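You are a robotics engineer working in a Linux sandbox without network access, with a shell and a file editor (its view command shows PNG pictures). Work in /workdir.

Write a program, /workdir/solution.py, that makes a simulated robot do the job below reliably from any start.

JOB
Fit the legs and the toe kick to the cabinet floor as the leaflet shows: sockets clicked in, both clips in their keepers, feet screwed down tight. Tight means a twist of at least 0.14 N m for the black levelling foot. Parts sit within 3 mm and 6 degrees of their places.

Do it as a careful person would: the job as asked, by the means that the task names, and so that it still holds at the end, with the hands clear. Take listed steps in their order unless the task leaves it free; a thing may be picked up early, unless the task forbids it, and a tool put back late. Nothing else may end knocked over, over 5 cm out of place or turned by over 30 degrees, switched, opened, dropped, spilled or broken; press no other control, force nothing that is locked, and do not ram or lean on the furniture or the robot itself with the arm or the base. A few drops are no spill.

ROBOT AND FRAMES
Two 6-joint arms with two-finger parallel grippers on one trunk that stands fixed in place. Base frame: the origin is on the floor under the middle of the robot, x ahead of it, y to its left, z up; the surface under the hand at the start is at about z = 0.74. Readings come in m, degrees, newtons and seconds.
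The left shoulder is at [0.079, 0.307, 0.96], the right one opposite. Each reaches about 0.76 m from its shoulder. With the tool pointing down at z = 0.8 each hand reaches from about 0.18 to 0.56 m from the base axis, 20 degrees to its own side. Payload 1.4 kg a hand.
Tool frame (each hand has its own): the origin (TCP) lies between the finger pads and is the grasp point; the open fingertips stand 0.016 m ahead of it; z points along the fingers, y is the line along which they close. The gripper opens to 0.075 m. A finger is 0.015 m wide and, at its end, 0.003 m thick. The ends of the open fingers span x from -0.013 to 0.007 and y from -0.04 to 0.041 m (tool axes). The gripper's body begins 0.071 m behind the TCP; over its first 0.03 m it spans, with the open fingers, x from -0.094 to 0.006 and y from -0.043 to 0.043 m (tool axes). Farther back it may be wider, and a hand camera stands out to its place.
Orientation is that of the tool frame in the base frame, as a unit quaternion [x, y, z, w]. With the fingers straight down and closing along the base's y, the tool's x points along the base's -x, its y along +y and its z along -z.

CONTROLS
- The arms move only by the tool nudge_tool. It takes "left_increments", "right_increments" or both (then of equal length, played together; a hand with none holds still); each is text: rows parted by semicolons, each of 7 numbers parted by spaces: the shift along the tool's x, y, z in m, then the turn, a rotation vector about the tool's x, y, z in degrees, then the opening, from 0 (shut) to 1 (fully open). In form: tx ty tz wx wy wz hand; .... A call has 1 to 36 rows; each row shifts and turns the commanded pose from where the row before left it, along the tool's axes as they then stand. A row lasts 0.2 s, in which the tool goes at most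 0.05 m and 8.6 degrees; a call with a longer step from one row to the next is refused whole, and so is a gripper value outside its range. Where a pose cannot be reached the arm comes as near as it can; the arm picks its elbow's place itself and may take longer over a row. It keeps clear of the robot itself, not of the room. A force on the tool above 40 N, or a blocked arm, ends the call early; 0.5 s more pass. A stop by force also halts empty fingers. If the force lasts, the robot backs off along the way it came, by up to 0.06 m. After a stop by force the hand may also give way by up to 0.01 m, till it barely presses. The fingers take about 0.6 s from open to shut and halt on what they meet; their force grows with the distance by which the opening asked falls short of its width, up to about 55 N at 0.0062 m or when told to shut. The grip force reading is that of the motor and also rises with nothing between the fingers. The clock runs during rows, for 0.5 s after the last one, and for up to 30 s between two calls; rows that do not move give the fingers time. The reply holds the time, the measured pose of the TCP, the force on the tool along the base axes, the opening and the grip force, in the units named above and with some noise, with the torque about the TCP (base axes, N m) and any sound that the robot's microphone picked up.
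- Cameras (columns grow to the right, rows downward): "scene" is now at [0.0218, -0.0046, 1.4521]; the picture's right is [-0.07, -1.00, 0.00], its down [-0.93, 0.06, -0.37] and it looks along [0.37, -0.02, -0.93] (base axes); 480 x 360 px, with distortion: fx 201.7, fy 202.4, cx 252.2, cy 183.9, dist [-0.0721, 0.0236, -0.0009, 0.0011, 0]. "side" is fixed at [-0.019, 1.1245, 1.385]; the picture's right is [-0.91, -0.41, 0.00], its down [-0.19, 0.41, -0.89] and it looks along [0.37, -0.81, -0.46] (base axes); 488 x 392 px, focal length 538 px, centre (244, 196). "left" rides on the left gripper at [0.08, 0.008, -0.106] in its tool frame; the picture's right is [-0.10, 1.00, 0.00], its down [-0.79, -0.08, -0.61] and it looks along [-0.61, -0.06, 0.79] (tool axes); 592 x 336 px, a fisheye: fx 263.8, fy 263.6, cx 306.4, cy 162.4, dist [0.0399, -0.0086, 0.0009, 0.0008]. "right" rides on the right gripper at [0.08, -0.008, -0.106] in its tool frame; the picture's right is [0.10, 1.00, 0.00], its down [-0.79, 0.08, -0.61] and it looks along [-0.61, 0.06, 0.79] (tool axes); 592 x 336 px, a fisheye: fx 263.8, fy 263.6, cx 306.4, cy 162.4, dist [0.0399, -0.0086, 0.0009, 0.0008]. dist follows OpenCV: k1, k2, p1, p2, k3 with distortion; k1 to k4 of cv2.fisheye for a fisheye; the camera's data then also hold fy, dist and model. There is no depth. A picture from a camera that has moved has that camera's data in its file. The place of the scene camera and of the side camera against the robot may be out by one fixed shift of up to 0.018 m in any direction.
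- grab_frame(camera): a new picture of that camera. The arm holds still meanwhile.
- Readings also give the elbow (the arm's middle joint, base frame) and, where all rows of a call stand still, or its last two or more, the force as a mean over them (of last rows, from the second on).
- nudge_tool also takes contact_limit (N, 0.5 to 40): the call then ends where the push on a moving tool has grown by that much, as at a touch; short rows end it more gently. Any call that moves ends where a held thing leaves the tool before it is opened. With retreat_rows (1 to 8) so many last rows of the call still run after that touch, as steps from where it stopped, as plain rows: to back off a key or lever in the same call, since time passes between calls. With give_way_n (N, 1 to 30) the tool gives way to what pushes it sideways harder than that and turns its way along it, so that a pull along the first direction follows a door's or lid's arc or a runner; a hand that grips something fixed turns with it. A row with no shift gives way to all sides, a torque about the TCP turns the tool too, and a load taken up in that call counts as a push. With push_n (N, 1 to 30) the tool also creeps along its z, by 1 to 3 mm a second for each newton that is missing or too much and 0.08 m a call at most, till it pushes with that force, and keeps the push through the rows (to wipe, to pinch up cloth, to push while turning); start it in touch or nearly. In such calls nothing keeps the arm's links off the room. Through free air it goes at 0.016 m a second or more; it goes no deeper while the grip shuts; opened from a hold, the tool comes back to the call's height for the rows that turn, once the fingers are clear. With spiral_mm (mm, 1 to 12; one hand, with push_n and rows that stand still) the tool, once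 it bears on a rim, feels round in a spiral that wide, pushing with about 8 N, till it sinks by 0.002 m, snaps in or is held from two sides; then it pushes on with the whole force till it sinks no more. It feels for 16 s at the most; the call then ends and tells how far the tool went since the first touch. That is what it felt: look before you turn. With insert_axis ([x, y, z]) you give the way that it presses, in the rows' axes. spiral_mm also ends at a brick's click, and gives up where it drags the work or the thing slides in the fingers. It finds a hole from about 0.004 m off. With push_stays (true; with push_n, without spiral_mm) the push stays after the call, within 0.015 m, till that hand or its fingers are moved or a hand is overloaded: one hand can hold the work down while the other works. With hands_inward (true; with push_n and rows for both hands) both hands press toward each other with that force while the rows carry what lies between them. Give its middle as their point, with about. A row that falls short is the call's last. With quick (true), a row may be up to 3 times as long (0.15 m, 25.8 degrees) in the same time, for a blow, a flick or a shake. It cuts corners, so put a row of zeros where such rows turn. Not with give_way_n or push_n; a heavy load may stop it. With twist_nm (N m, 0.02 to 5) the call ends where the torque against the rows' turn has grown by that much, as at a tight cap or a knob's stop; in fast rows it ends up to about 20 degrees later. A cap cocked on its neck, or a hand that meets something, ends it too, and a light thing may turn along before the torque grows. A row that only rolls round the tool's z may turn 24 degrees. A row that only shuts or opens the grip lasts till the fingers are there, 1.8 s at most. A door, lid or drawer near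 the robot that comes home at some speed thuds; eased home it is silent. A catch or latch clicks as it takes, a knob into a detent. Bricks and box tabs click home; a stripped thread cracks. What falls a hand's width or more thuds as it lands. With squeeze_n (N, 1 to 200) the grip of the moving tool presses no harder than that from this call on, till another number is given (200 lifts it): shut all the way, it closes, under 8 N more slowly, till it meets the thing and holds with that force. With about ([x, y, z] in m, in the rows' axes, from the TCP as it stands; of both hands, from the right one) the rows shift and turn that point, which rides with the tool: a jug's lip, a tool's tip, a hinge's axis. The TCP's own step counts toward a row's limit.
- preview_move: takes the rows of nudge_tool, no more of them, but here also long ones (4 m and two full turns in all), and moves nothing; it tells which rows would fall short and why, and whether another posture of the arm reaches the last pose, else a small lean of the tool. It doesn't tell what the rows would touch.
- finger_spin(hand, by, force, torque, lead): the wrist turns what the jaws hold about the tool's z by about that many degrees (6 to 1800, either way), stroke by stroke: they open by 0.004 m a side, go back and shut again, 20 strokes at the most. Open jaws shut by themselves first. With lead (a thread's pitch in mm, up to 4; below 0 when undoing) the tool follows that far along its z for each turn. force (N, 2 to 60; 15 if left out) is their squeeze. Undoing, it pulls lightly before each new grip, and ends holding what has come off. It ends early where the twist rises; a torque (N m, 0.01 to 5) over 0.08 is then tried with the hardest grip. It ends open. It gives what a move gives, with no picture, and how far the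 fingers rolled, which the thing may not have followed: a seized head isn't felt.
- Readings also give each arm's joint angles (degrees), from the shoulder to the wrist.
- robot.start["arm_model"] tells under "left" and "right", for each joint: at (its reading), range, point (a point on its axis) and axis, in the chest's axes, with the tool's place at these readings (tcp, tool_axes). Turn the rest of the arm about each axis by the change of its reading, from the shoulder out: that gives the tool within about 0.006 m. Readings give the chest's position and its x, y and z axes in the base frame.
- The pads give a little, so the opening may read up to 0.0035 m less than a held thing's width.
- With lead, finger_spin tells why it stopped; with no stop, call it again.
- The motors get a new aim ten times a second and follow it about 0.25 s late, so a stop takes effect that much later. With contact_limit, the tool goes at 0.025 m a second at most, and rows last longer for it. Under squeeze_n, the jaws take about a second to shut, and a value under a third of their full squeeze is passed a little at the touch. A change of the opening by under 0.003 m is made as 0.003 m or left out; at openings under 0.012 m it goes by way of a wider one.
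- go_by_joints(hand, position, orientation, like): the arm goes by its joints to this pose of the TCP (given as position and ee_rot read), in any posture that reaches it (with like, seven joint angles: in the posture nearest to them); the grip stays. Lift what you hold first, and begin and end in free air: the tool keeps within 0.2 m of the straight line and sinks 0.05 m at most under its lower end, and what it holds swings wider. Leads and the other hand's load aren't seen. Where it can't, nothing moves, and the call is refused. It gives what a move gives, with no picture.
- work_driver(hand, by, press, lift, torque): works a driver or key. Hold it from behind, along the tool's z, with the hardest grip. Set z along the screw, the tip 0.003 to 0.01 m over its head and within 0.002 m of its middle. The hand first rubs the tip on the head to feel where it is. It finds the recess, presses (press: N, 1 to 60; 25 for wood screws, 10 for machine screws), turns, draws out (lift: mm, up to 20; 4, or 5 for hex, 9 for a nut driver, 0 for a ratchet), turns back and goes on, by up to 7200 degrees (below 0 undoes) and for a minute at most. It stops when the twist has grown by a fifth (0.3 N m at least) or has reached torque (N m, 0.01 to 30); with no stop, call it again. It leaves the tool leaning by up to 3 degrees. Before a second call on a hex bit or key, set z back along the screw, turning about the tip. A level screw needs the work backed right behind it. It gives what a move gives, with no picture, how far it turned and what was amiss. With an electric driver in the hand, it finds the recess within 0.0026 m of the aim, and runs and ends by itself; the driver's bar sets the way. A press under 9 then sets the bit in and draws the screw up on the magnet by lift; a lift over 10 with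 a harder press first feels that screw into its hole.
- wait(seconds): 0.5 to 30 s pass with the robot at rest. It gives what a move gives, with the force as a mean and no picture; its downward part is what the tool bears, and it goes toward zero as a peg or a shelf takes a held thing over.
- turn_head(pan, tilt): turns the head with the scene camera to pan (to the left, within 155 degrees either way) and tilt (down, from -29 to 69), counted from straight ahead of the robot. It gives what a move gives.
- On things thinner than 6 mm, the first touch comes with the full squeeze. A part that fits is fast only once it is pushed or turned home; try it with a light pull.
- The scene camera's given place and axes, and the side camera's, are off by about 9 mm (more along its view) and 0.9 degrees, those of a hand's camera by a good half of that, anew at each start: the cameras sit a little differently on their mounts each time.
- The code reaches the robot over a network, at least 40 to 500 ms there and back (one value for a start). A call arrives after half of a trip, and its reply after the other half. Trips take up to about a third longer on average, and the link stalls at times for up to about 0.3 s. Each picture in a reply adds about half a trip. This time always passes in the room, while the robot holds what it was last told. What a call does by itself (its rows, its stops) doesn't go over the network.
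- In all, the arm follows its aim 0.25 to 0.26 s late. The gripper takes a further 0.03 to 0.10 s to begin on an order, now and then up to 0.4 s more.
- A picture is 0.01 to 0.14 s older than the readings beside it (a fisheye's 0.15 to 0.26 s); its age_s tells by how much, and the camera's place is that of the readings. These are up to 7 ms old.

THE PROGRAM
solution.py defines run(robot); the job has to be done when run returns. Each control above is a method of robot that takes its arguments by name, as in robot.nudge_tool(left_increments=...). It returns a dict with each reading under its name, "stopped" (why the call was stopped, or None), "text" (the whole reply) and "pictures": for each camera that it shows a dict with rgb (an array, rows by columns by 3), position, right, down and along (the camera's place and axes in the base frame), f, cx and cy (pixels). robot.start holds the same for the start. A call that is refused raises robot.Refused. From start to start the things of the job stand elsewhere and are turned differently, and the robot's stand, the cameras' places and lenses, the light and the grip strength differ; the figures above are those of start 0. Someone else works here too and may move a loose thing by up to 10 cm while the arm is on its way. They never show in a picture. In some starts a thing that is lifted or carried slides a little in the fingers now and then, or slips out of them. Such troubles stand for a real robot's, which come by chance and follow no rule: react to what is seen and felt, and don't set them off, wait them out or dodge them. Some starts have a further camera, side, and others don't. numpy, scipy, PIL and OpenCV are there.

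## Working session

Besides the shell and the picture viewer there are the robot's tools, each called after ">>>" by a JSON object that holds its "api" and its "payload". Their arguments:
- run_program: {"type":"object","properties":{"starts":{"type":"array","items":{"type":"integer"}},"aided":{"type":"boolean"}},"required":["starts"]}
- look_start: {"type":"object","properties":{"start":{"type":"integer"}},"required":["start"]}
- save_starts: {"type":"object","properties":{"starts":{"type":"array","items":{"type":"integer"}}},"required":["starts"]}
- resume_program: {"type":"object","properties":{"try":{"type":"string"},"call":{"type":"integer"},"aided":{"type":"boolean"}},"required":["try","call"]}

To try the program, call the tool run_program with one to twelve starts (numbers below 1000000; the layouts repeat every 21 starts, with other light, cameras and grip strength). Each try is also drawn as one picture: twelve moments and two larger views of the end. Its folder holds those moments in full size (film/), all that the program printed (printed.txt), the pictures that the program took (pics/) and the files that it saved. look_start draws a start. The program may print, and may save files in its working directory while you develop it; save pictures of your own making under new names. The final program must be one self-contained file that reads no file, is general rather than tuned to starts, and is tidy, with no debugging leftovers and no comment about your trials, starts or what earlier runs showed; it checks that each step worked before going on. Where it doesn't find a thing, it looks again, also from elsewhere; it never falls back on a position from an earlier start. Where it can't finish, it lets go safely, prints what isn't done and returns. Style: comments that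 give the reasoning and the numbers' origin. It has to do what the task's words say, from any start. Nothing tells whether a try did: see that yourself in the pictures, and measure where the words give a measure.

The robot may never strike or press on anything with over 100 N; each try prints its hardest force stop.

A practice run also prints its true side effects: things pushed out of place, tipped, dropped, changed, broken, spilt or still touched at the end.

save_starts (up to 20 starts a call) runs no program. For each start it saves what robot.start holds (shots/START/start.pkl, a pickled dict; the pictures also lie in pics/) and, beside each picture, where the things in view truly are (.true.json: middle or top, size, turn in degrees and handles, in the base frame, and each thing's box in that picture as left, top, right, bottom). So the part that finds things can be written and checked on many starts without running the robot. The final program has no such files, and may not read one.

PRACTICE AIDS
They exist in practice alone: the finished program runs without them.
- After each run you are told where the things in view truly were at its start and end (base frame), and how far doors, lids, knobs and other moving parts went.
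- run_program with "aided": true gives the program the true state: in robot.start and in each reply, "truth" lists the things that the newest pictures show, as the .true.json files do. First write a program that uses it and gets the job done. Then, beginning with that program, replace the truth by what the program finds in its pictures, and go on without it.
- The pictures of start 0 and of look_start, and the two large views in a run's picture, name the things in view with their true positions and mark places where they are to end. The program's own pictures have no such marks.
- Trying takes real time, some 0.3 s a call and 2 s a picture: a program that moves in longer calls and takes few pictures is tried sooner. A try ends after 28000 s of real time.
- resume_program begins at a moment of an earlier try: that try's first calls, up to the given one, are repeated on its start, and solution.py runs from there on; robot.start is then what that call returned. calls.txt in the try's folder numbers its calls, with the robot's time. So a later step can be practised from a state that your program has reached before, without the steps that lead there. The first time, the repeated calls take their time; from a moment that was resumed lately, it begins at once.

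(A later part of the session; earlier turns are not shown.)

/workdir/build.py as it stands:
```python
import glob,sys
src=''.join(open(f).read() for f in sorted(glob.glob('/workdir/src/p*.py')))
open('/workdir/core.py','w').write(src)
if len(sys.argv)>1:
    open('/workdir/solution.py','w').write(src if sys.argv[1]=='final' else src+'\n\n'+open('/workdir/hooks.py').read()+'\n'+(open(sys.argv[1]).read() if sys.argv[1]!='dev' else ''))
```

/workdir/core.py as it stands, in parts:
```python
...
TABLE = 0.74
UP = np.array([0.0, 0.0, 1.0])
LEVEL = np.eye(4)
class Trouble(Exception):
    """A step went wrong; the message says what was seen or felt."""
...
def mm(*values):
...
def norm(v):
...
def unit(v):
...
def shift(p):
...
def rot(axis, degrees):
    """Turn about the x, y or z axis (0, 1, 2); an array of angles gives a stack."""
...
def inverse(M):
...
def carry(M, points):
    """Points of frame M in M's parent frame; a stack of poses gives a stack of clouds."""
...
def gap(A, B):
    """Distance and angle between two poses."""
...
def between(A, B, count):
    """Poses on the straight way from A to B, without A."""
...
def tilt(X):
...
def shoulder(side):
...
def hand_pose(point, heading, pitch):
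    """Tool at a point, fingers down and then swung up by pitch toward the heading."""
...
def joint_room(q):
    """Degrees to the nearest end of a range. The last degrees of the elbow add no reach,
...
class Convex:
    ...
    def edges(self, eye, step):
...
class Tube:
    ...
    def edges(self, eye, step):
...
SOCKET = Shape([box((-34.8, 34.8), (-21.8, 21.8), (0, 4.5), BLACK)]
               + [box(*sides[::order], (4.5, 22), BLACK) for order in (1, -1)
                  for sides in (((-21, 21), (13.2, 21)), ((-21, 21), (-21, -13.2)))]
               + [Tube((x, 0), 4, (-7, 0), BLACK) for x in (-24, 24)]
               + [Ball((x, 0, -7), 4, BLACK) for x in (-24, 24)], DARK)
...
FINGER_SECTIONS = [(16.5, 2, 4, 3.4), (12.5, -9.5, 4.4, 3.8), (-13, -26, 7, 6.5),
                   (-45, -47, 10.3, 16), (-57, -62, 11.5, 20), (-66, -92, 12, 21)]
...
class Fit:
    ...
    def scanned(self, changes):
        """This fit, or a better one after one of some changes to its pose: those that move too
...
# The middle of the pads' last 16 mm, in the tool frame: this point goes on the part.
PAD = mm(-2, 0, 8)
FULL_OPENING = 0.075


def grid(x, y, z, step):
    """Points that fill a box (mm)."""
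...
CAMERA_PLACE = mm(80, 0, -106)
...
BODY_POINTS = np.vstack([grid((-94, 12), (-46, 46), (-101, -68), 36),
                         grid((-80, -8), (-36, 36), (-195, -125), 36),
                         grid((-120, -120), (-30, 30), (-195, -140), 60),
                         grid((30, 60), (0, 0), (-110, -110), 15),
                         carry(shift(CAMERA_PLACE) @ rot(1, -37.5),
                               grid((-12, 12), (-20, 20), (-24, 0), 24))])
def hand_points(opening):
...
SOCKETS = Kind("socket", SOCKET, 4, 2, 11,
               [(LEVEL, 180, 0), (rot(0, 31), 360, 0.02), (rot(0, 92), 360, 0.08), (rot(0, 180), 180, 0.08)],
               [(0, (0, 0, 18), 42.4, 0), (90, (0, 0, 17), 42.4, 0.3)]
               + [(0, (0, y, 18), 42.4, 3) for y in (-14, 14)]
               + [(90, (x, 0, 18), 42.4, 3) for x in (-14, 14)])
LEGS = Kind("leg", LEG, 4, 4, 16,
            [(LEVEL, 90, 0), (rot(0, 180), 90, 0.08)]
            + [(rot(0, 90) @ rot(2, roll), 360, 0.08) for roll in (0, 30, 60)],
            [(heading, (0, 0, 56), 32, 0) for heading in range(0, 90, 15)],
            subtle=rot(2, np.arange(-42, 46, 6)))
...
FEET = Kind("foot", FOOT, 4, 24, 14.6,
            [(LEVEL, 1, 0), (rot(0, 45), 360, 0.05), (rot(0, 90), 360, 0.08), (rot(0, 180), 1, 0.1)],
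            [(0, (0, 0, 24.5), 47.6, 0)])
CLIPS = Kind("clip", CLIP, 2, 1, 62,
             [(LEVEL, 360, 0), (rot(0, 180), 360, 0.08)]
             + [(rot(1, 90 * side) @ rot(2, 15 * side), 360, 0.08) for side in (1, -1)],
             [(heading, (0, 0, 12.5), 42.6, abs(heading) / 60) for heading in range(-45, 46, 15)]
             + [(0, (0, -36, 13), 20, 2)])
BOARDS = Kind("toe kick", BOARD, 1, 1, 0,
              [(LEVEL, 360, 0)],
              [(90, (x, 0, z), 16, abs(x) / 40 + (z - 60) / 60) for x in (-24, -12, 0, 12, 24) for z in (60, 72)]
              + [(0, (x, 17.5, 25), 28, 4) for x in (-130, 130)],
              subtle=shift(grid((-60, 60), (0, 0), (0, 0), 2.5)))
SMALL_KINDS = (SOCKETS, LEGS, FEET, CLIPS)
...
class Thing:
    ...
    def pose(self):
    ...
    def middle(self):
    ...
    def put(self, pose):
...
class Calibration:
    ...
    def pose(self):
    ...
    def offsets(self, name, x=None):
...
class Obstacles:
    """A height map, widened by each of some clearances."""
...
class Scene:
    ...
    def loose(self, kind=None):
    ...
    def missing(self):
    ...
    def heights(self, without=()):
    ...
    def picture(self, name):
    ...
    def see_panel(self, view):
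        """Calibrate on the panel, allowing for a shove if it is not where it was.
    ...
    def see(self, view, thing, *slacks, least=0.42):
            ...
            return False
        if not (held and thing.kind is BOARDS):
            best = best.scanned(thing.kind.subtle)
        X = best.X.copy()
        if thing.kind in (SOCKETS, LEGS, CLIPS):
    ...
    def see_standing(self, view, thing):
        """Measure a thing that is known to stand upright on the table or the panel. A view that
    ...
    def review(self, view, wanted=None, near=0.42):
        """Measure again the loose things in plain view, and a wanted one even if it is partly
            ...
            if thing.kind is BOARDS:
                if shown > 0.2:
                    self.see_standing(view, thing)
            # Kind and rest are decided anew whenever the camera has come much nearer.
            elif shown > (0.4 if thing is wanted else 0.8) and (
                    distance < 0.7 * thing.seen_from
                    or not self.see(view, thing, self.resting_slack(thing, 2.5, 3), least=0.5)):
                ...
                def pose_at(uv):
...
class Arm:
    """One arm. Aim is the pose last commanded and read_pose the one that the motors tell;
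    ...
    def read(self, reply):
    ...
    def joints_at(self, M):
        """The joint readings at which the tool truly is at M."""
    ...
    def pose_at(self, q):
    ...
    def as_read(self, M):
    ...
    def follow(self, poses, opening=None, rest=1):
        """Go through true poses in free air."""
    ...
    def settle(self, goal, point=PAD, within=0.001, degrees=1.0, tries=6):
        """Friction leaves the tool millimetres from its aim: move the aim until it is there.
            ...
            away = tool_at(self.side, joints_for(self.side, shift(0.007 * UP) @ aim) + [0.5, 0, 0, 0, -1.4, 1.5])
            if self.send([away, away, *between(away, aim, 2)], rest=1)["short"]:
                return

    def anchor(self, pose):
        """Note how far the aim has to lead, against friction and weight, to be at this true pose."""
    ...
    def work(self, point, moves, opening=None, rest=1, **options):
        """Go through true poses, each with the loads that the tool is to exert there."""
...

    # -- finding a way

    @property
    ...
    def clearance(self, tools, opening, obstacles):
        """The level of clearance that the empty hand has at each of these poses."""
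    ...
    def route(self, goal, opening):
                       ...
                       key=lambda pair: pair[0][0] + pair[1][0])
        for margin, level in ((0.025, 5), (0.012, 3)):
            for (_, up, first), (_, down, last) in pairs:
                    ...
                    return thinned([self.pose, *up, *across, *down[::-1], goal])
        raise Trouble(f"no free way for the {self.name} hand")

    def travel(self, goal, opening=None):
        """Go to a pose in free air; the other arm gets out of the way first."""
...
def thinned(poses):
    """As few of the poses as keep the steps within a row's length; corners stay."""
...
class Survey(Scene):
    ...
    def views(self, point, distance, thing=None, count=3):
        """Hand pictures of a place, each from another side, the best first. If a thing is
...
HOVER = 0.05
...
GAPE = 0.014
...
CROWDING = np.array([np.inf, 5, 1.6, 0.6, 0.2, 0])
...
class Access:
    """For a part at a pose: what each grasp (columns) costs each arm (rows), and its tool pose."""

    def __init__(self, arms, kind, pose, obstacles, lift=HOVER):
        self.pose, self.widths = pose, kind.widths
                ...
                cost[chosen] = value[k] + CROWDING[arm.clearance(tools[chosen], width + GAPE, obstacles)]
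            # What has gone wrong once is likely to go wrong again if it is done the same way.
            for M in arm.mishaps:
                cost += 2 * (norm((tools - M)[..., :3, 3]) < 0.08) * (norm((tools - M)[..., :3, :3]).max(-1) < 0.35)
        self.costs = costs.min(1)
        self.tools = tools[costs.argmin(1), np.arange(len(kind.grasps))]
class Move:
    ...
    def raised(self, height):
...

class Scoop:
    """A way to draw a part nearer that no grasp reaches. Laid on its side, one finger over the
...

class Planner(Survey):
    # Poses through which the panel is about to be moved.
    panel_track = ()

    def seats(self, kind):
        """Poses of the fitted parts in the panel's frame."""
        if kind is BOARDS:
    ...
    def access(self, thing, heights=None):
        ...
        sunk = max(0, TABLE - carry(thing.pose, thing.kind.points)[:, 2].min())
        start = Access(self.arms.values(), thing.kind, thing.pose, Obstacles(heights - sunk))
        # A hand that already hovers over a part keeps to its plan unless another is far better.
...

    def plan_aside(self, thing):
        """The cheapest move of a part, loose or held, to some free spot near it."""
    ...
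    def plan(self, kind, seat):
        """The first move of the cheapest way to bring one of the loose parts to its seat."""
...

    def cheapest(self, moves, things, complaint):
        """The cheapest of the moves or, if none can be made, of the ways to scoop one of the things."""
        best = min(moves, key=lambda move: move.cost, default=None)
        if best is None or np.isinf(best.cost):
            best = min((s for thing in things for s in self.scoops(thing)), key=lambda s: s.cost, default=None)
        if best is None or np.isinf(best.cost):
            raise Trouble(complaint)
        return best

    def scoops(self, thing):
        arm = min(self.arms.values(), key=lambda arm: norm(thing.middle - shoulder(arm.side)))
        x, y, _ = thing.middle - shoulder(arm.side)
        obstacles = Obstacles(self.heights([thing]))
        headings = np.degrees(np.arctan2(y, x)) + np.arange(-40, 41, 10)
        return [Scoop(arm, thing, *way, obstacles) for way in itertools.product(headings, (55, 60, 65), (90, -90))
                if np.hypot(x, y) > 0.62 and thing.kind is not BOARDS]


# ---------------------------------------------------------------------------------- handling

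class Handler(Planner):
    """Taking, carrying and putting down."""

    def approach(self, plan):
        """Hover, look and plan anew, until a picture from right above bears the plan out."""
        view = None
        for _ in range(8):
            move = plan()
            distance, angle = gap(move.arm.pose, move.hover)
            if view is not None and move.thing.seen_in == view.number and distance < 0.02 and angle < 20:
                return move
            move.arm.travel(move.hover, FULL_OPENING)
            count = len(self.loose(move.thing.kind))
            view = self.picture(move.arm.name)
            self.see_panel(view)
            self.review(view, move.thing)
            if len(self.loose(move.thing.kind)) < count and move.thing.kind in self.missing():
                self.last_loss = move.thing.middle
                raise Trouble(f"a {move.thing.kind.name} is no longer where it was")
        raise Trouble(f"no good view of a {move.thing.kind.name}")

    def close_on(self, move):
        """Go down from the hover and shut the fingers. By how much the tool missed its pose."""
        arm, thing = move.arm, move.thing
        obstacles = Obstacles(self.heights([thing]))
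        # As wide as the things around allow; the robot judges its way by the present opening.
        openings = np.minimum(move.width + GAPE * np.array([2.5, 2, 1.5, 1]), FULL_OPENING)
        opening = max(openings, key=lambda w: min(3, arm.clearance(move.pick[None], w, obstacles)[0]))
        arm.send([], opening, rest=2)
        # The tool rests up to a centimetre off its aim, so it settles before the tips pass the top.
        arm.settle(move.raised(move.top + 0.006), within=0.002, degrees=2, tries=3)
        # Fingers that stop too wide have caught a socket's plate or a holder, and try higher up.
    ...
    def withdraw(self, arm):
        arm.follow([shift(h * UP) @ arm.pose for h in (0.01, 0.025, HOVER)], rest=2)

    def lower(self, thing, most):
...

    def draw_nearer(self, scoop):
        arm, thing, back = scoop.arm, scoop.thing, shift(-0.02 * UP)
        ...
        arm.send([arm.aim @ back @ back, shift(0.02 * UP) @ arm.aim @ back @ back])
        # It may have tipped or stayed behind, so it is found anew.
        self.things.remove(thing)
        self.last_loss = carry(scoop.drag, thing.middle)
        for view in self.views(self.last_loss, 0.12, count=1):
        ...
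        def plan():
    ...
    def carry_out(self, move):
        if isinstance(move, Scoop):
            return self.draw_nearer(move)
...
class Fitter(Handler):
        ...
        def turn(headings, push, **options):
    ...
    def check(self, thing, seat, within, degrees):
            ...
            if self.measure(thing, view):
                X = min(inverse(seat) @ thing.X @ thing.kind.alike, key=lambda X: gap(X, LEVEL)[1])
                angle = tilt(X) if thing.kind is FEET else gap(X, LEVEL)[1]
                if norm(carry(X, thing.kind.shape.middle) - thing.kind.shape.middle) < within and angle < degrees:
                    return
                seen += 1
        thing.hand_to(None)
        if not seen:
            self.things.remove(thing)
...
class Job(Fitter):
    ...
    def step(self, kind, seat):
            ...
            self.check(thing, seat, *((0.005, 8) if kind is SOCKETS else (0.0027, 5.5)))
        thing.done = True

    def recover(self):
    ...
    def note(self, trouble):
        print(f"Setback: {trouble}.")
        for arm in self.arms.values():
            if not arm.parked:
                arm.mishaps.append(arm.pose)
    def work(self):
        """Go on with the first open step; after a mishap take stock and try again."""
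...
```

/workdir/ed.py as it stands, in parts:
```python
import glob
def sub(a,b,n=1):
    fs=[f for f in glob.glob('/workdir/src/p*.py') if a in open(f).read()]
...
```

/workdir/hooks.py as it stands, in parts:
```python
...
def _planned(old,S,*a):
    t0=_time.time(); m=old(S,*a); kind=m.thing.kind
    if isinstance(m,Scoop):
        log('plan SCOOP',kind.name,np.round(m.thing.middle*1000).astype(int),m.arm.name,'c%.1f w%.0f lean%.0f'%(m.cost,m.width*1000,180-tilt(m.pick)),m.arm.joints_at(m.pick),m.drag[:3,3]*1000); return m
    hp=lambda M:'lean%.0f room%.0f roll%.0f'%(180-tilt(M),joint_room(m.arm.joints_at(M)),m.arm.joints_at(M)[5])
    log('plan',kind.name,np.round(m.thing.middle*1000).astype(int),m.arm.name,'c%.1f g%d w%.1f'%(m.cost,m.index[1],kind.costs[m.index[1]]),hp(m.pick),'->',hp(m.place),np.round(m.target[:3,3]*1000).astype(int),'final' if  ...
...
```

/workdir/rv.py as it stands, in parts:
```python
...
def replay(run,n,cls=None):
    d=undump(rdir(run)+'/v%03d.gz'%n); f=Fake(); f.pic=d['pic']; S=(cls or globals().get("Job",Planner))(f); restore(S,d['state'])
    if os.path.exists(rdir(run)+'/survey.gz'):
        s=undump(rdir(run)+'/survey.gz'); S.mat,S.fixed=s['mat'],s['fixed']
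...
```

```bash
cd /workdir && cp -r src src_040 && cat > ed7.py <<'E'
from ed import *
# ---- Drag
cut('class Scoop:','class Planner(Survey):','''class Drag(Move):
    """A way to bring nearer a part that no grasp reaches. The very fingertips nip its near end
    and lift it a little or, with no width between them, hook into it and draw it along."""

    def __init__(self, arm, thing, pick, width, cost, obstacles):
        self.arm, self.thing, self.pick, self.width, self.final = arm, thing, pick, width, False
        points = carry(thing.pose, thing.kind.points)
        self.way_up, self.top = UP, points[:, 2].max() - carry(pick, FINGERTIP)[2]
        self.hover, self.lift = self.raised(0.035) @ shift(-0.03 * UP), 0.025 * (width > 0)
        inward = (shoulder(arm.side) - thing.middle) * [1, 1, 0]
        ways = carry(rot(2, np.arange(-60, 61, 15)), np.outer(np.arange(0.01, 0.125, 0.01), unit(inward)))

        def free(height, level):
            moved = shift(ways.reshape(-1, 3) + height * UP)
            return ((obstacles.level(carry(moved, points), -0.006) >= level)
                    & (arm.clearance(moved @ pick, width + GAPE, obstacles) > 0)).reshape(ways.shape[:2])

        gains = (norm(inward) - norm(inward - ways)) * np.minimum.accumulate(free(self.lift, 1), 1) * free(0, 3)
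        self.way = ways.reshape(-1, 3)[gains.argmax()]
        self.cost = 30 + cost - 60 * gains.max() if gains.max() > 0.02 else np.inf


def nipped(tool, points):
    """The tool's pose centred on the points that lie between its fingers, their width, and the
    risk that they slip out: the contacts should face each other, with nothing wider just beyond."""
    x, y, z = 1000 * carry(inverse(tool), points).T
    sections = np.array(FINGER_SECTIONS)[::-1]
    back, front = (np.interp(z, sections[:, 0], sections[:, k]) for k in (1, 2))
    held, beyond = ((z < 13.5 + more) & (x > back - more) & (x < front + more) for more in (-1, 5))
    if held.sum() < 6 or not 15 < np.ptp(y[held]) < 55:
        return tool, 0, np.inf
    low, high = y[held].min(), y[held].max()
    one, other = (np.c_[x, z][held & (np.abs(y - side) < 1)] for side in (low, high))
    skew = cKDTree(one).query(other)[0].min() / (high - low)
    flare, depth = np.ptp(y[beyond]) - (high - low), 13.5 - z[held].min()
    risk = 8 * skew + flare + 12 / depth if skew < 0.35 and flare < 3.5 else np.inf
    return tool @ shift(mm(0, (low + high) / 2, 0)), (high - low) / 1000, risk


''')
cut('    def cheapest(self, moves, things, complaint):',None,'''    def cheapest(self, moves, things, complaint):
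        """The cheapest of the moves or, if none can be made, of the ways to drag one of the things."""
        best = min(moves, key=lambda move: move.cost, default=None)
        if best is None or np.isinf(best.cost):
            best = min((d for thing in things for d in self.drags(thing)), key=lambda d: d.cost, default=None)
        if best is None or np.isinf(best.cost):
            raise Trouble(complaint)
        return best

    def drags(self, thing):
        """The most promising ways to drag a small part that lies far out."""
        arm = min(self.arms.values(), key=lambda arm: norm(thing.middle - shoulder(arm.side)))
        x, y, _ = thing.middle - shoulder(arm.side)
        if np.hypot(x, y) < 0.6 or thing.kind is BOARDS:
            return []
        points = carry(thing.pose, np.vstack([run[0] for solid in thing.kind.shape.solids
                                              for run in solid.edges(UP, 0.0015)]))
        floor, holds = points[:, 2].min(), []
        obstacles = Obstacles(self.heights([thing]) - max(0, TABLE - floor))
        for heading, lean in itertools.product(np.degrees(np.arctan2(y, x)) + np.arange(-30, 31, 10), range(44, 66, 3)):
            for roll, height in itertools.product((0, 35, -35), mm(8, 12, 16, 20, 24, 28)):
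                tips = carry(shift([*thing.middle[:2], floor + height]) @ rot(2, heading), grid((8, -34), (0, 0), (0, 0), 2))
                tools = hand_pose(tips, heading, lean) @ rot(2, roll) @ shift(-FINGERTIP)
                # As far in as the arm reaches.
                holds += [nipped(tool, points) for tool in tools[joint_room(arm.joints_at(tools)) > 2.5][:1]]
            # On its side the hand reaches 2 cm farther: enough to hook a clip's ring, if not to nip it.
            if thing.kind is CLIPS and abs(thing.pose[2, 2]) > 0.9:
                holds += [(hand_pose([*thing.pose[:2, 3], floor + 0.012], heading, lean) @ rot(2, roll)
                           @ shift(-FINGERTIP), 0, lean / 6) for roll in (90, -90)]
        rated = []
        for tool, width, risk in holds:
            room = joint_room(arm.joints_at(tool)) if np.isfinite(risk) else 0
            if room > 1.5:
                risk += 6 / room + CROWDING[arm.clearance(tool[None], width + GAPE, obstacles)[0]]
                rated.append((tool, width, risk + self.reluctance(arm, tool)))
        return [Drag(arm, thing, *hold, obstacles) for hold in sorted(rated, key=lambda hold: hold[2])[:12]]
''')
sub('''PAD = mm(-2, 0, 8)
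''','''PAD = mm(-2, 0, 8)
FINGERTIP = mm(2, 0, 16.5)
''')
cut('    def draw_nearer(self, scoop):','        # It may have tipped','''    def draw_nearer(self, drag):
        arm, thing = drag.arm, drag.thing
        if drag.width:
            self.close_on(drag)
            arm.anchor(arm.pose)
        else:
            arm.send([], 0, rest=2)
            arm.settle(drag.raised(drag.top + 0.006), FINGERTIP, 0.0015, 2, tries=4)
            arm.anchor(drag.raised(drag.top + 0.006))
        way = [0 * UP, *(drag.lift * UP + share * drag.way for share in np.linspace(0, 1, 12)), drag.way]
        # A hook bears down a little, or it would ride up over the ring's wall.
        arm.work(FINGERTIP, [(shift(step) @ drag.pick, -2 * UP * (not drag.width)) for step in way], rest=2)
        arm.send([], drag.width + GAPE * (drag.width > 0), rest=3)
        self.withdraw(arm)
''')
sub('self.last_loss = carry(scoop.drag, thing.middle)','self.last_loss = thing.middle + drag.way')
sub('isinstance(move, Scoop)','isinstance(move, Drag)')

# ---- loyalty and mishaps in one place
cut('''            # What has gone wrong once is likely''','''        self.costs = costs.min(1)''','''            cost += bias(arm, tools)
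''')
sub('def __init__(self, arms, kind, pose, obstacles, lift=HOVER):','def __init__(self, arms, kind, pose, obstacles, lift=HOVER, bias=Arm.shyness):')
sub('''    # -- finding a way
''','''    def shyness(self, tools):
        """What has gone wrong once is likely to go wrong again if it is done the same way."""
        return sum(2 * (norm((tools - M)[..., :3, 3]) < 0.08) * (norm((tools - M)[..., :3, :3]).max(-1) < 0.35)
                   for M in self.mishaps)

    # -- finding a way
''')
cut('''        start = Access(self.arms.values(), thing.kind, thing.pose, Obstacles(heights - sunk))''','''    def plan_aside''','''        return Access(self.arms.values(), thing.kind, thing.pose, Obstacles(heights - sunk), bias=self.reluctance)

    def reluctance(self, arm, tools):
        """A hand on its way to a part keeps to its plan unless another is far better."""
        if self.intent is None:
            return arm.shyness(tools)
        move, loyalty = self.intent
        change = 10 * norm((tools - move.pick)[..., :3, 3]) + norm((tools - move.pick)[..., :3, :3]).max(-1)
        return arm.shyness(tools) + loyalty * np.minimum(change + (arm is not move.arm), 1)

''')
sub('''    panel_track = ()
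''','''    panel_track = ()
    # The move that is being prepared, and what it costs to give it up.
    intent = None
''',1) if False else None
sub('''    # Poses through which the panel is about to be moved.
    panel_track = ()
''','''    # Poses through which the panel is about to be moved.
    panel_track = ()
    # The move that is being prepared, and what it costs to give it up.
    intent = None
''')
cut('    def approach(self, plan):','    def close_on','''    def approach(self, plan):
        """Hover, look and plan anew, until a picture from right above bears the plan out.
        If something hides the part from there, a picture from the side has to do."""
        above, proofs = None, []
        for loyalty in (1, 2, 3, 5, 8, 8, 8, 8):
            move = plan()
            self.intent, thing = (move, loyalty), move.thing
            distance, angle = gap(move.arm.pose, move.hover)
            count = len(self.loose(thing.kind))
            if above is None or distance > 0.02 or angle > 20:
                move.arm.travel(move.hover, FULL_OPENING)
                above = self.picture(move.arm.name)
                self.see_panel(above)
                self.review(above, thing)
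            elif thing.seen_in in (above.number, *proofs):
                self.intent = None
                return move
            else:
                above = None
                for view in self.views(thing.middle, 0.12, thing, count=1):
                    self.review(view, thing)
                    proofs.append(view.number)
            if len(self.loose(thing.kind)) < count and thing.kind in self.missing():
                self.last_loss = thing.middle
                raise Trouble(f"a {thing.kind.name} is no longer where it was")
        raise Trouble(f"no good view of a {thing.kind.name}")

''')
sub('''        print(f"Setback: {trouble}.")
''','''        print(f"Setback: {trouble}.")
        self.intent = None
''')

# ---- settle says when it was stopped
sub('''            if self.send([away, away, *between(away, aim, 2)], rest=1)["short"]:
                return
''','''            reply = self.send([away, away, *between(away, aim, 2)], rest=1)
            if reply["stopped"]:
                raise Trouble(f"the {self.name} hand has met something")
            if reply["short"]:
                return
''')
sub('''        arm.follow([shift(h * UP) @ arm.pose for h in (0.01, 0.025, HOVER)], rest=2)
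''','''        """Straight up, or as far up as the arm reaches."""
        arm.send([arm.as_read(shift(h * UP) @ arm.pose) for h in (0.01, 0.025, HOVER)], rest=2)
''')

# ---- routes
cut('''        for margin, level in ((0.025, 5), (0.012, 3)):''','''        raise Trouble(f"no free way''','''        # Where the wrist's range lets the tool rise no farther, the shoulder can swing it higher.
        for (margin, level), swing in itertools.product(((0.025, 5), (0.012, 3)), (0, 14, 28)):
            for (_, up, first), (_, down, last) in pairs:
                stops = [first, *(q - [0, swing, 0, 0, 0, 0] for q in (first, last)), last]
                legs = [self.pose_at(np.linspace(a, b, 2 + int(np.abs(b - a).max() / 2)))
                        for a, b in zip(stops, stops[1:])]
                if all(obstacles.level(carry(leg, points), margin).min() >= level
                       for leg in (legs[1][[0, -1]], legs[1][::4], np.vstack(legs))):
                    return thinned([self.pose, *up, *np.vstack(legs), *down[::-1], goal])
''')

# ---- board: finding and measuring
sub('''        if not (held and thing.kind is BOARDS):
            best = best.scanned(thing.kind.subtle)
''','''        # Most close views show neither end of the board, and a fitted leg cannot turn.
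        if thing.kind is not BOARDS and thing.holder is not self.calibration:
            best = best.scanned(thing.kind.subtle)
''')
sub('subtle=shift(grid((-60, 60), (0, 0), (0, 0), 2.5)))','subtle=shift(grid((-100, 100), (0, 0), (0, 0), 2.5)))')
sub('''            if fit.score > 0.42 and share > 0.7 and shown > 0.55 and fit.support > 10 + 15 * view.fisheye \\
                    and (best is None or value > best[0]):
''','''            # The board's glossy face may mirror the mat, but then its long edges are plain.
            sound = fit.score > 0.55 and share > 0.5 and shown > 0.4 if kind is BOARDS else \\
                fit.score > 0.42 and share > 0.7 and shown > 0.55
            if sound and fit.support > 10 + 15 * view.fisheye and (best is None or value > best[0]):
''')
sub('''                if shown > 0.2:
                    self.see_standing(view, thing)
''','''                if shown > 0.2:
                    thing.doubts = 0 if self.see_standing(view, thing) else thing.doubts + (thing is wanted)
                if thing.doubts > 1:
                    self.things.remove(thing)
''')

# ---- checks
cut('''                X = min(inverse(seat) @ thing.X @ thing.kind.alike, key=lambda X: gap(X, LEVEL)[1])
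                angle =''','''                seen += 1''','''                X = min(inverse(seat) @ thing.X @ thing.kind.alike, key=lambda X: gap(X, LEVEL)[1])
                angle = tilt(X) if thing.kind in (LEGS, FEET) else gap(X, LEVEL)[1]
                # Seen from above, a height is only half as sure as a place.
                off = (carry(X, thing.kind.shape.middle) - thing.kind.shape.middle) * [1, 1, 0.6]
                if norm(off) < within and angle < degrees:
                    return
''')
sub('''        thing.done = True
''','''        if kind not in (BOARDS, CLIPS):
            thing.X = seat
        thing.done = True
''')
E
python3 ed7.py && python3 build.py && python3 - <<'E'
s=open('/workdir/hooks.py').read()
a=s.index("    if isinstance(m,Scoop):"); b=s.index("    hp=lambda")
s=s[:a]+"    if isinstance(m,Drag):\n        log('plan DRAG',kind.name,np.round(m.thing.middle*1000).astype(int),m.arm.name,'c%.1f w%.0f lean%.0f'%(m.cost,m.width*1000,180-tilt(m.pick)),m.arm.joints_at(m.pick),m.way*1000,'%.1fs'%(_time.time()-t0)); return m\n"+s[b:]
open('/workdir/hooks.py','w').write(s)
s=open('/workdir/tp.py').read().replace('Scoop','Drag').replace('m.drag[:3,3]*1000','m.way*1000').replace('m.drag@','shift(m.way)@').replace('SCOOP','DRAG')
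open('/workdir/tp.py','w').write(s)
E
time python3 tp.py 039_start21 039_start26 039_start35 039_start37 038_start13 2>&1 | cut -c1-260
```

```text
===== 039_start21 [511.4 -70.1] -94.57919497322553
aside foot [692.  61. 755.] left c10.5 w0 lean52 room3 roll-21 -> lean52 room28 roll9 [580. 160.] y0 0.1s
socket [60  5] r c12.6 w0 lean1 room16 roll3 -> lean0 room14 roll100 at [48 -6] | l c7.5 w0 lean30 room18 roll-8 -> lean30 room5 roll16 0.4s
socket [ 46 -20] FAIL no socket can be taken | [ 782.2 -342.9  755.2] 0.4s
clip [48  6] l c10.0 w0 lean15 room6 roll112 -> lean15 room27 roll21 at [32 22] | l c3.3 w0 lean15 room16 roll59 -> lean15 room19 roll21 1.6s
clip [ 46 -20] r c12.6 w0 lean38 room6 roll4 -> lean38 room17 roll89 at [ 32 -38] | r c2.5 w0 lean8 room18 roll-72 -> lean7 room24 roll-19 0.8s
foot [ 58 -21] l c10.2 w0 lean15 room9 roll109 -> lean15 room28 roll5 at [30 18] | r c4.5 w0 lean30 room21 roll-4 -> lean30 room17 roll13 0.3s
foot [ 46 -20] l c6.9 w0 lean8 room19 roll80 -> lean8 room26 roll-83 at [34  0] | r c1.8 w0 lean8 room17 roll101 -> lean7 room21 roll-5 0.2s
===== 039_start26 [513.2  37.7] -90.41787952264613
socket [59 17] r c8.6 w0 lean16 room14 roll-9 -> lean15 room20 roll-13 at [32 10] | l c3.2 w0 lean22 room15 roll-103 -> lean22 room15 roll13 1.0s
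socket [59 -9] r c14.7 w0 lean45 room6 roll16 -> lean45 room23 roll13 at [ 50 -44] | r c4.4 w0 lean30 room30 roll15 -> lean30 room12 roll-23 0.7s
socket [47 17] r c11.7 w0 lean45 room6 roll-4 -> lean45 room24 roll50 at [46  2] | l c1.3 w0 lean8 room14 roll34 -> lean7 room25 roll17 0.3s
socket [47 -9] FAIL no socket can be taken | [ 790.9 -234.6  755.6] 0.3s
clip [47 17] r c8.3 w0 lean15 room29 roll-9 -> lean15 room29 roll-47 at [34  0] | l c2.9 w0 lean15 room29 roll47 -> lean15 room29 roll17 0.9s
clip [47 -9] l c10.4 w0 lean30 room11 roll52 -> lean30 room29 roll-17 at [ 32 -10] | r c3.0 w0 lean8 room23 roll94 -> lean7 room16 roll-28 0.9s
foot [59 -9] l c11.4 w0 lean0 room21 roll-4 -> lean0 room18 roll-42 at [30 18] | r c6.7 w0 lean30 room22 roll-4 -> lean30 room10 roll-8 0.3s
===== 039_start35 [525.5 103.2] 85.15554922591339
socket [58 23] r c9.2 w0 lean23 room21 roll10 -> lean22 room9 roll-4 at [46 10] | l c2.4 w0 lean15 room23 roll72 -> lean15 room12 roll3 0.4s
socket [46 24] r c7.7 w0 lean22 room22 roll56 -> lean22 room9 roll-4 at [46 10] | l c1.0 w0 lean0 room20 roll67 -> lean0 room23 roll4 0.4s
socket [43 -2] FAIL no socket can be taken | [ 781.2 -163.8  755.1] 0.4s
aside: WAY [-70.   0.   0.]
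aside toe kick [322. 117. 779.] left c1.4 w0 lean1 room25 roll-43 -> lean0 room15 roll-61 [280. 220.] y-90 1.6s
clip [51 23] r c11.5 w0 lean38 room8 roll1 -> lean38 room29 roll-38 at [38  8] | l c2.6 w0 lean8 room30 roll77 -> lean7 room19 roll4 0.9s
clip [49 -3] FAIL no clip can be taken | [808.1 367.8 746.2] 0.4s
===== 039_start37 [461.9 -68.6] -85.32944457223236
socket [41  6] DRAG [ 744. -425.  757.] c26.3 w44 lean53 room3 roll-15 [-118.    21.6    0. ] | r c4.3 w0 lean31 room12 roll-27 -> lean30 room24 roll-40 0.5s
clip [41  6] l c10.3 w0 lean30 room7 roll-15 -> lean30 room25 roll-13 at [48 18] | l c2.6 w0 lean8 room22 roll-27 -> lean7 room24 roll38 0.9s
foot [ 55 -19] l c8.7 w0 lean8 room13 roll-105 -> lean8 room23 roll18 at [30 20] | r c3.6 w0 lean22 room11 roll-3 -> lean22 room17 roll23 0.3s
foot [ 43 -20] l c9.2 w0 lean30 room9 roll-6 -> lean30 room19 roll-21 at [28  0] | r c1.8 w0 lean8 room22 roll96 -> lean7 room26 roll20 0.2s
===== 038_start13 [516.7  37.6] -91.73594690952324
socket [60 17] r c7.9 w0 lean0 room21 roll62 -> lean0 room22 roll-61 at [ 34 -16] | l c3.1 w0 lean22 room16 roll15 -> lean22 room13 roll13 0.5s
socket [48 17] r c11.4 w0 lean44 room10 roll10 -> lean45 room25 roll59 at [48  0] | l c1.9 w0 lean15 room12 roll-53 -> lean15 room28 roll17 0.8s
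socket [47 -9] r c14.1 w0 lean51 room4 roll-1 -> lean52 room20 roll-33 at [ 50 -34] | r c1.2 w0 lean8 room23 roll53 -> lean7 room20 roll-23 0.4s
foot [59 -9] l c9.9 w0 lean0 room22 roll72 -> lean0 room19 roll-41 at [30 18] | r c5.1 w0 lean30 room23 roll1 -> lean30 room12 roll26 0.2s
real	0m23.712s
user	0m22.622s
sys	0m0.524s
```

```bash
cd /workdir && cat > t51.py <<'E'
from rv import *
import rv; rv.log=lambda *a:None
for run,kind in (('039_start21',SOCKETS),('039_start26',SOCKETS),('039_start35',SOCKETS),('039_start35',CLIPS)):
    S=Job(Fake()); restore(S,undump(rdir(run)+'/survey.gz'))
    thing=max(S.loose(kind),key=lambda t:t.middle[0]); S.things=[t for t in S.things if t is thing or t.kind is not SOCKETS]
    arm = min(S.arms.values(), key=lambda arm: norm(thing.middle - shoulder(arm.side))); x,y,_=thing.middle-shoulder(arm.side)
    print(run,kind.name,thing.middle*1000,S.calibration.offsets(arm.name),S.calibration.x[S.calibration.BASE[arm.name]][:3]*1000)
    points = carry(thing.pose, np.vstack([run[0] for solid in thing.kind.shape.solids for run in solid.edges(UP, 0.0015)]))
    floor=points[:,2].min(); O=Obstacles(S.heights([thing]) - max(0, TABLE - floor)); heading=np.degrees(np.arctan2(y,x))
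    for lean in range(47,66,3):
        out=[]
        for height in mm(4,8,12,16,20,24):
            tips = carry(shift([*thing.middle[:2], floor + height]) @ rot(2, heading), grid((8, -44), (0, 0), (0, 0), 2))
            tools = hand_pose(tips, heading, lean) @ shift(-FINGERTIP); ok=joint_room(arm.joints_at(tools)) > 2.5
            if not ok.any(): out.append('-'); continue
            t,w,r=nipped(tools[ok][0],points); out.append('d%d w%.0f r%.1f c%d cam%.0f'%(8-2*ok.argmax(),w*1000,r,arm.clearance(t[None],w+GAPE,O)[0],(carry(t,BODY_POINTS)[:,2].min()-floor)*1000))
        if kind is CLIPS:
            for roll in (90,-90):
                t=hand_pose([*thing.pose[:2, 3], floor + 0.012], heading, lean) @ rot(2, roll) @ shift(-FINGERTIP); out.append('H room%.1f c%d'%(joint_room(arm.joints_at(t)),arm.clearance(t[None],GAPE,O)[0]))
        print(lean,' | '.join(out))
E
python3 t51.py
```

```text
039_start21 socket [ 782.2 -342.9  755.2] [ 0.1  0.3  0.2 -4.6  0.3  1.8] [-18.9   1.6  -0.2]
47 - | - | - | - | - | -
50 - | - | - | - | - | -
53 d-36 w21 rinf c0 cam3 | d-36 w0 rinf c0 cam7 | d-36 w0 rinf c0 cam11 | d-36 w0 rinf c5 cam15 | d-36 w0 rinf c5 cam19 | d-36 w0 rinf c5 cam23
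56 d-26 w46 r1.8 c0 cam-6 | d-26 w45 r2.5 c0 cam-2 | d-26 w38 rinf c0 cam2 | d-26 w0 rinf c0 cam6 | d-26 w0 rinf c0 cam10 | d-26 w0 rinf c5 cam14
59 d-18 w48 r2.0 c0 cam-14 | d-18 w47 r2.2 c0 cam-10 | d-18 w35 rinf c0 cam-6 | d-16 w43 rinf c0 cam-2 | d-16 w42 r2.9 c0 cam2 | d-16 w33 rinf c0 cam6
62 d-10 w49 r3.1 c0 cam-23 | d-10 w48 r3.9 c0 cam-19 | d-10 w45 rinf c0 cam-15 | d-8 w45 r3.4 c0 cam-11 | d-8 w45 r1.6 c0 cam-7 | d-8 w45 r1.7 c0 cam-3
65 d-4 w51 r4.2 c0 cam-32 | d-2 w49 rinf c0 cam-28 | d-2 w46 rinf c0 cam-24 | d-2 w46 r3.2 c0 cam-20 | d-2 w46 r2.3 c0 cam-16 | d-2 w46 r2.2 c0 cam-12
039_start26 socket [ 790.9 -234.6  755.6] [-0.3  0.2  0.  -3.5  1.5  2.2] [-14.5   0.8   0.4]
47 - | - | - | - | - | -
50 - | - | - | - | - | -
53 d-42 w0 rinf c0 cam3 | d-42 w0 rinf c0 cam7 | d-42 w0 rinf c0 cam11 | d-40 w0 rinf c5 cam15 | d-40 w0 rinf c5 cam19 | d-40 w0 rinf c5 cam23
56 d-32 w36 rinf c0 cam-6 | d-32 w22 rinf c0 cam-2 | d-32 w0 rinf c0 cam2 | d-32 w0 rinf c0 cam6 | d-32 w0 rinf c0 cam10 | d-32 w0 rinf c5 cam14
59 d-24 w46 r1.6 c0 cam-14 | d-24 w45 r2.6 c0 cam-10 | d-22 w0 rinf c0 cam-6 | d-22 w16 rinf c0 cam-2 | d-22 w17 rinf c0 cam2 | d-22 w0 rinf c0 cam6
62 d-16 w47 r2.2 c0 cam-23 | d-16 w47 r2.2 c0 cam-19 | d-16 w43 rinf c0 cam-15 | d-14 w43 r4.2 c0 cam-11 | d-14 w43 r1.6 c0 cam-7 | d-14 w43 r2.4 c0 cam-3
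65 d-8 w49 r3.3 c0 cam-32 | d-8 w47 r3.7 c0 cam-28 | d-8 w44 rinf c0 cam-24 | d-8 w44 r3.0 c0 cam-20 | d-8 w44 r1.5 c0 cam-16 | d-6 w44 r1.8 c0 cam-12
039_start35 socket [ 781.2 -163.8  755.1] [-0.1  0.3  0.1 -1.1  0.8  4.2] [-5.   2.3  1.1]
47 - | - | - | - | - | -
50 d-42 w0 rinf c0 cam11 | d-42 w0 rinf c5 cam15 | d-42 w0 rinf c5 cam19 | d-42 w0 rinf c5 cam23 | d-42 w0 rinf c5 cam27 | d-42 w0 rinf c5 cam31
53 d-32 w35 rinf c0 cam3 | d-32 w21 rinf c0 cam7 | d-32 w0 rinf c0 cam11 | d-32 w0 rinf c5 cam15 | d-32 w0 rinf c5 cam19 | d-32 w0 rinf c5 cam23
56 d-22 w46 r1.5 c0 cam-6 | d-22 w46 r2.6 c0 cam-2 | d-22 w0 rinf c0 cam2 | d-22 w21 rinf c0 cam6 | d-22 w21 rinf c0 cam10 | d-22 w0 rinf c5 cam14
59 d-14 w48 r2.8 c0 cam-14 | d-14 w46 r3.2 c0 cam-10 | d-14 w43 rinf c0 cam-6 | d-12 w44 r3.1 c0 cam-2 | d-12 w44 r1.6 c0 cam2 | d-12 w43 r2.1 c0 cam6
62 d-6 w49 r3.8 c0 cam-23 | d-6 w46 rinf c0 cam-19 | d-6 w45 rinf c0 cam-15 | d-4 w45 r2.0 c0 cam-11 | d-4 w46 r1.6 c0 cam-7 | d-4 w45 r2.1 c0 cam-3
65 d0 w50 r4.8 c0 cam-32 | d2 w47 rinf c0 cam-28 | d2 w46 r4.8 c0 cam-24 | d2 w47 r3.0 c0 cam-20 | d2 w47 r2.6 c0 cam-16 | d2 w46 r2.9 c0 cam-12
039_start35 clip [808.1 367.8 746.2] [-0.1  0.   0.2  0.   0.7 -0.5] [ 0.8 -1.  -0.8]
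47 - | - | - | - | - | - | H room-7.5 c0 | H room-7.7 c4
50 - | - | - | - | - | - | H room-6.1 c0 | H room-6.2 c4
53 d-44 w0 rinf c0 cam3 | d-44 w0 rinf c0 cam7 | d-44 w0 rinf c0 cam11 | d-44 w0 rinf c0 cam15 | d-44 w0 rinf c0 cam19 | d-44 w0 rinf c0 cam23 | H room-4.7 c0 | H room-4.9 c4
56 d-34 w0 rinf c0 cam-6 | d-34 w0 rinf c0 cam-2 | d-34 w0 rinf c0 cam2 | d-34 w0 rinf c0 cam6 | d-34 w0 rinf c0 cam10 | d-34 w0 rinf c0 cam14 | H room0.6 c0 | H room-0.1 c4
59 d-26 w25 rinf c0 cam-14 | d-26 w30 rinf c0 cam-10 | d-26 w28 rinf c0 cam-6 | d-26 w20 rinf c0 cam-2 | d-26 w0 rinf c0 cam2 | d-24 w0 rinf c0 cam6 | H room4.1 c0 | H room3.7 c1
62 d-18 w38 rinf c0 cam-23 | d-18 w40 r2.7 c0 cam-19 | d-18 w39 r3.6 c0 cam-15 | d-18 w36 rinf c0 cam-11 | d-18 w0 rinf c0 cam-7 | d-16 w0 rinf c0 cam-3 | H room6.1 c0 | H room5.8 c0
65 d-12 w41 r1.8 c0 cam-32 | d-12 w42 r1.0 c0 cam-28 | d-10 w42 r0.9 c0 cam-24 | d-10 w42 r1.6 c0 cam-20 | d-10 w0 rinf c0 cam-16 | d-10 w0 rinf c0 cam-12 | H room7.5 c0 | H room7.2 c0
```

```bash
cd /workdir && cat > t52.py <<'E'
from rv import *
import rv; rv.log=lambda *a:None
for run,kind in (('039_start21',SOCKETS),('039_start26',SOCKETS),('039_start35',SOCKETS),('039_start35',CLIPS)):
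  for tl in ((0,31,-31) if kind is SOCKETS else (0,)):
    S=Job(Fake()); restore(S,undump(rdir(run)+'/survey.gz'))
    thing=max(S.loose(kind),key=lambda t:t.middle[0]); S.things=[t for t in S.things if t is thing or t.kind is not SOCKETS]
    if tl:
        R=rot(2,thing.heading)@rot(0,tl); thing.put(shift([*thing.pose[:2,3],TABLE-carry(R,SOCKET.points)[:,2].min()])@R)
    arm = min(S.arms.values(), key=lambda arm: norm(thing.middle - shoulder(arm.side))); x,y,_=thing.middle-shoulder(arm.side)
    print(run,kind.name,tl)
    points = carry(thing.pose, np.vstack([run[0] for solid in thing.kind.shape.solids for run in solid.edges(UP, 0.0015)]))
    floor=points[:,2].min(); O=Obstacles(S.heights([thing]) - max(0, TABLE - floor)); h0=np.degrees(np.arctan2(y,x))
    BP=np.vstack([BODY_POINTS[:-12],carry(shift(CAMERA_PLACE+[0,0.008*arm.side,0]) @ rot(1, -37.5), grid((-12, 12), (-12, 12), (-24, 0), 24))])
    res=[]
    for dh,lean,roll,height in itertools.product((-15,0,15),range(53,72,3),range(-90,91,15),mm(8,12,16,20,24,28)):
        heading=h0+dh
        tips = carry(shift([*thing.middle[:2], floor + height]) @ rot(2, heading), grid((8, -34), (0, 0), (0, 0), 2))
        tools = hand_pose(tips, heading, lean) @ rot(2,roll)@ shift(-FINGERTIP); ok=joint_room(arm.joints_at(tools)) > 1
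        if not ok.any(): continue
        t,w,r=nipped(tools[ok][0],points)
        if np.isfinite(r):
            cam=(carry(t,BP)[:,2].min()-floor)*1000; tip=(carry(t,hand_points(w+0.01)[:-len(BODY_POINTS)])[:,2].min()-floor)*1000
            res.append((min(cam-2,tip),'dh%d lean%d roll%d h%.0f d%d w%.0f r%.1f cam%.0f tip%.0f'%(dh,lean,roll,height*1000,8-2*ok.argmax(),w*1000,r,cam,tip)))
    for r in sorted(res)[::-1][:4]: print('   ',r[1])
E
time python3 t52.py
```

```text
039_start21 socket 0
    dh0 lean56 roll-15 h16 d-22 w50 r5.2 cam7 tip6
    dh0 lean59 roll0 h24 d-14 w42 r3.3 cam6 tip22
    dh0 lean56 roll-15 h12 d-24 w48 r5.7 cam4 tip3
    dh0 lean59 roll30 h16 d-12 w46 r3.4 cam3 tip3
039_start21 socket 31
    dh15 lean59 roll60 h24 d-28 w22 r5.7 cam32 tip11
    dh15 lean62 roll60 h28 d-20 w23 r3.3 cam27 tip11
    dh0 lean56 roll45 h28 d-18 w27 r4.7 cam26 tip10
    dh15 lean59 roll75 h28 d-24 w26 r4.5 cam31 tip10
039_start21 socket -31
    dh0 lean59 roll-30 h28 d-10 w35 r5.1 cam13 tip9
    dh0 lean59 roll30 h28 d-12 w42 r2.9 cam11 tip12
    dh0 lean56 roll45 h28 d-16 w41 r6.8 cam28 tip8
    dh15 lean59 roll-30 h28 d-10 w36 r4.1 cam12 tip8
039_start26 socket 0
    dh0 lean59 roll-30 h16 d-18 w47 r4.4 cam10 tip3
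    dh15 lean59 roll-30 h16 d-18 w52 r3.6 cam7 tip-1
    dh0 lean62 roll0 h28 d-12 w43 r4.8 cam1 tip26
    dh0 lean59 roll-30 h12 d-18 w49 r1.7 cam6 tip-1
039_start26 socket 31
    dh-15 lean65 roll-60 h28 d-20 w24 r2.2 cam22 tip10
    dh-15 lean62 roll-60 h24 d-26 w24 r4.2 cam26 tip10
    dh0 lean53 roll-60 h28 d-26 w26 r5.2 cam40 tip10
    dh-15 lean68 roll-60 h28 d-16 w24 r1.7 cam16 tip9
039_start26 socket -31
    dh0 lean59 roll-30 h28 d-16 w41 r4.3 cam18 tip12
    dh0 lean59 roll-30 h24 d-18 w42 r4.0 cam15 tip9
    dh0 lean62 roll-30 h28 d-10 w43 r1.7 cam9 tip11
    dh0 lean59 roll-45 h28 d-14 w42 r5.3 cam29 tip6
039_start35 socket 0
    dh0 lean56 roll-15 h16 d-18 w51 r5.1 cam8 tip6
    dh0 lean56 roll15 h16 d-18 w44 r4.2 cam6 tip9
    dh0 lean59 roll0 h24 d-10 w44 r2.1 cam6 tip22
    dh-15 lean59 roll0 h24 d-18 w41 r5.1 cam6 tip22
039_start35 socket 31
    dh0 lean56 roll30 h24 d-16 w42 r3.4 cam16 tip9
    dh0 lean59 roll-30 h28 d-8 w34 r5.7 cam13 tip9
    dh0 lean59 roll30 h28 d-8 w42 r1.9 cam10 tip11
    dh15 lean59 roll-30 h28 d-6 w35 r4.1 cam12 tip7
039_start35 socket -31
    dh15 lean62 roll45 h28 d-18 w24 r4.5 cam14 tip13
    dh15 lean59 roll60 h28 d-24 w24 r4.4 cam33 tip12
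    dh15 lean56 roll60 h20 d-32 w23 r6.5 cam36 tip10
    dh15 lean59 roll45 h20 d-26 w23 r4.9 cam18 tip10
039_start35 clip 0
    dh-15 lean65 roll-90 h12 d-22 w21 r4.4 cam2 tip-9
    dh15 lean68 roll90 h12 d-20 w22 r3.9 cam-3 tip-9
    dh-15 lean68 roll-90 h28 d-16 w21 r3.2 cam-3 tip-9
    dh15 lean68 roll90 h16 d-18 w22 r3.7 cam-3 tip-9
real	0m6.504s
user	0m6.339s
sys	0m0.126s
```

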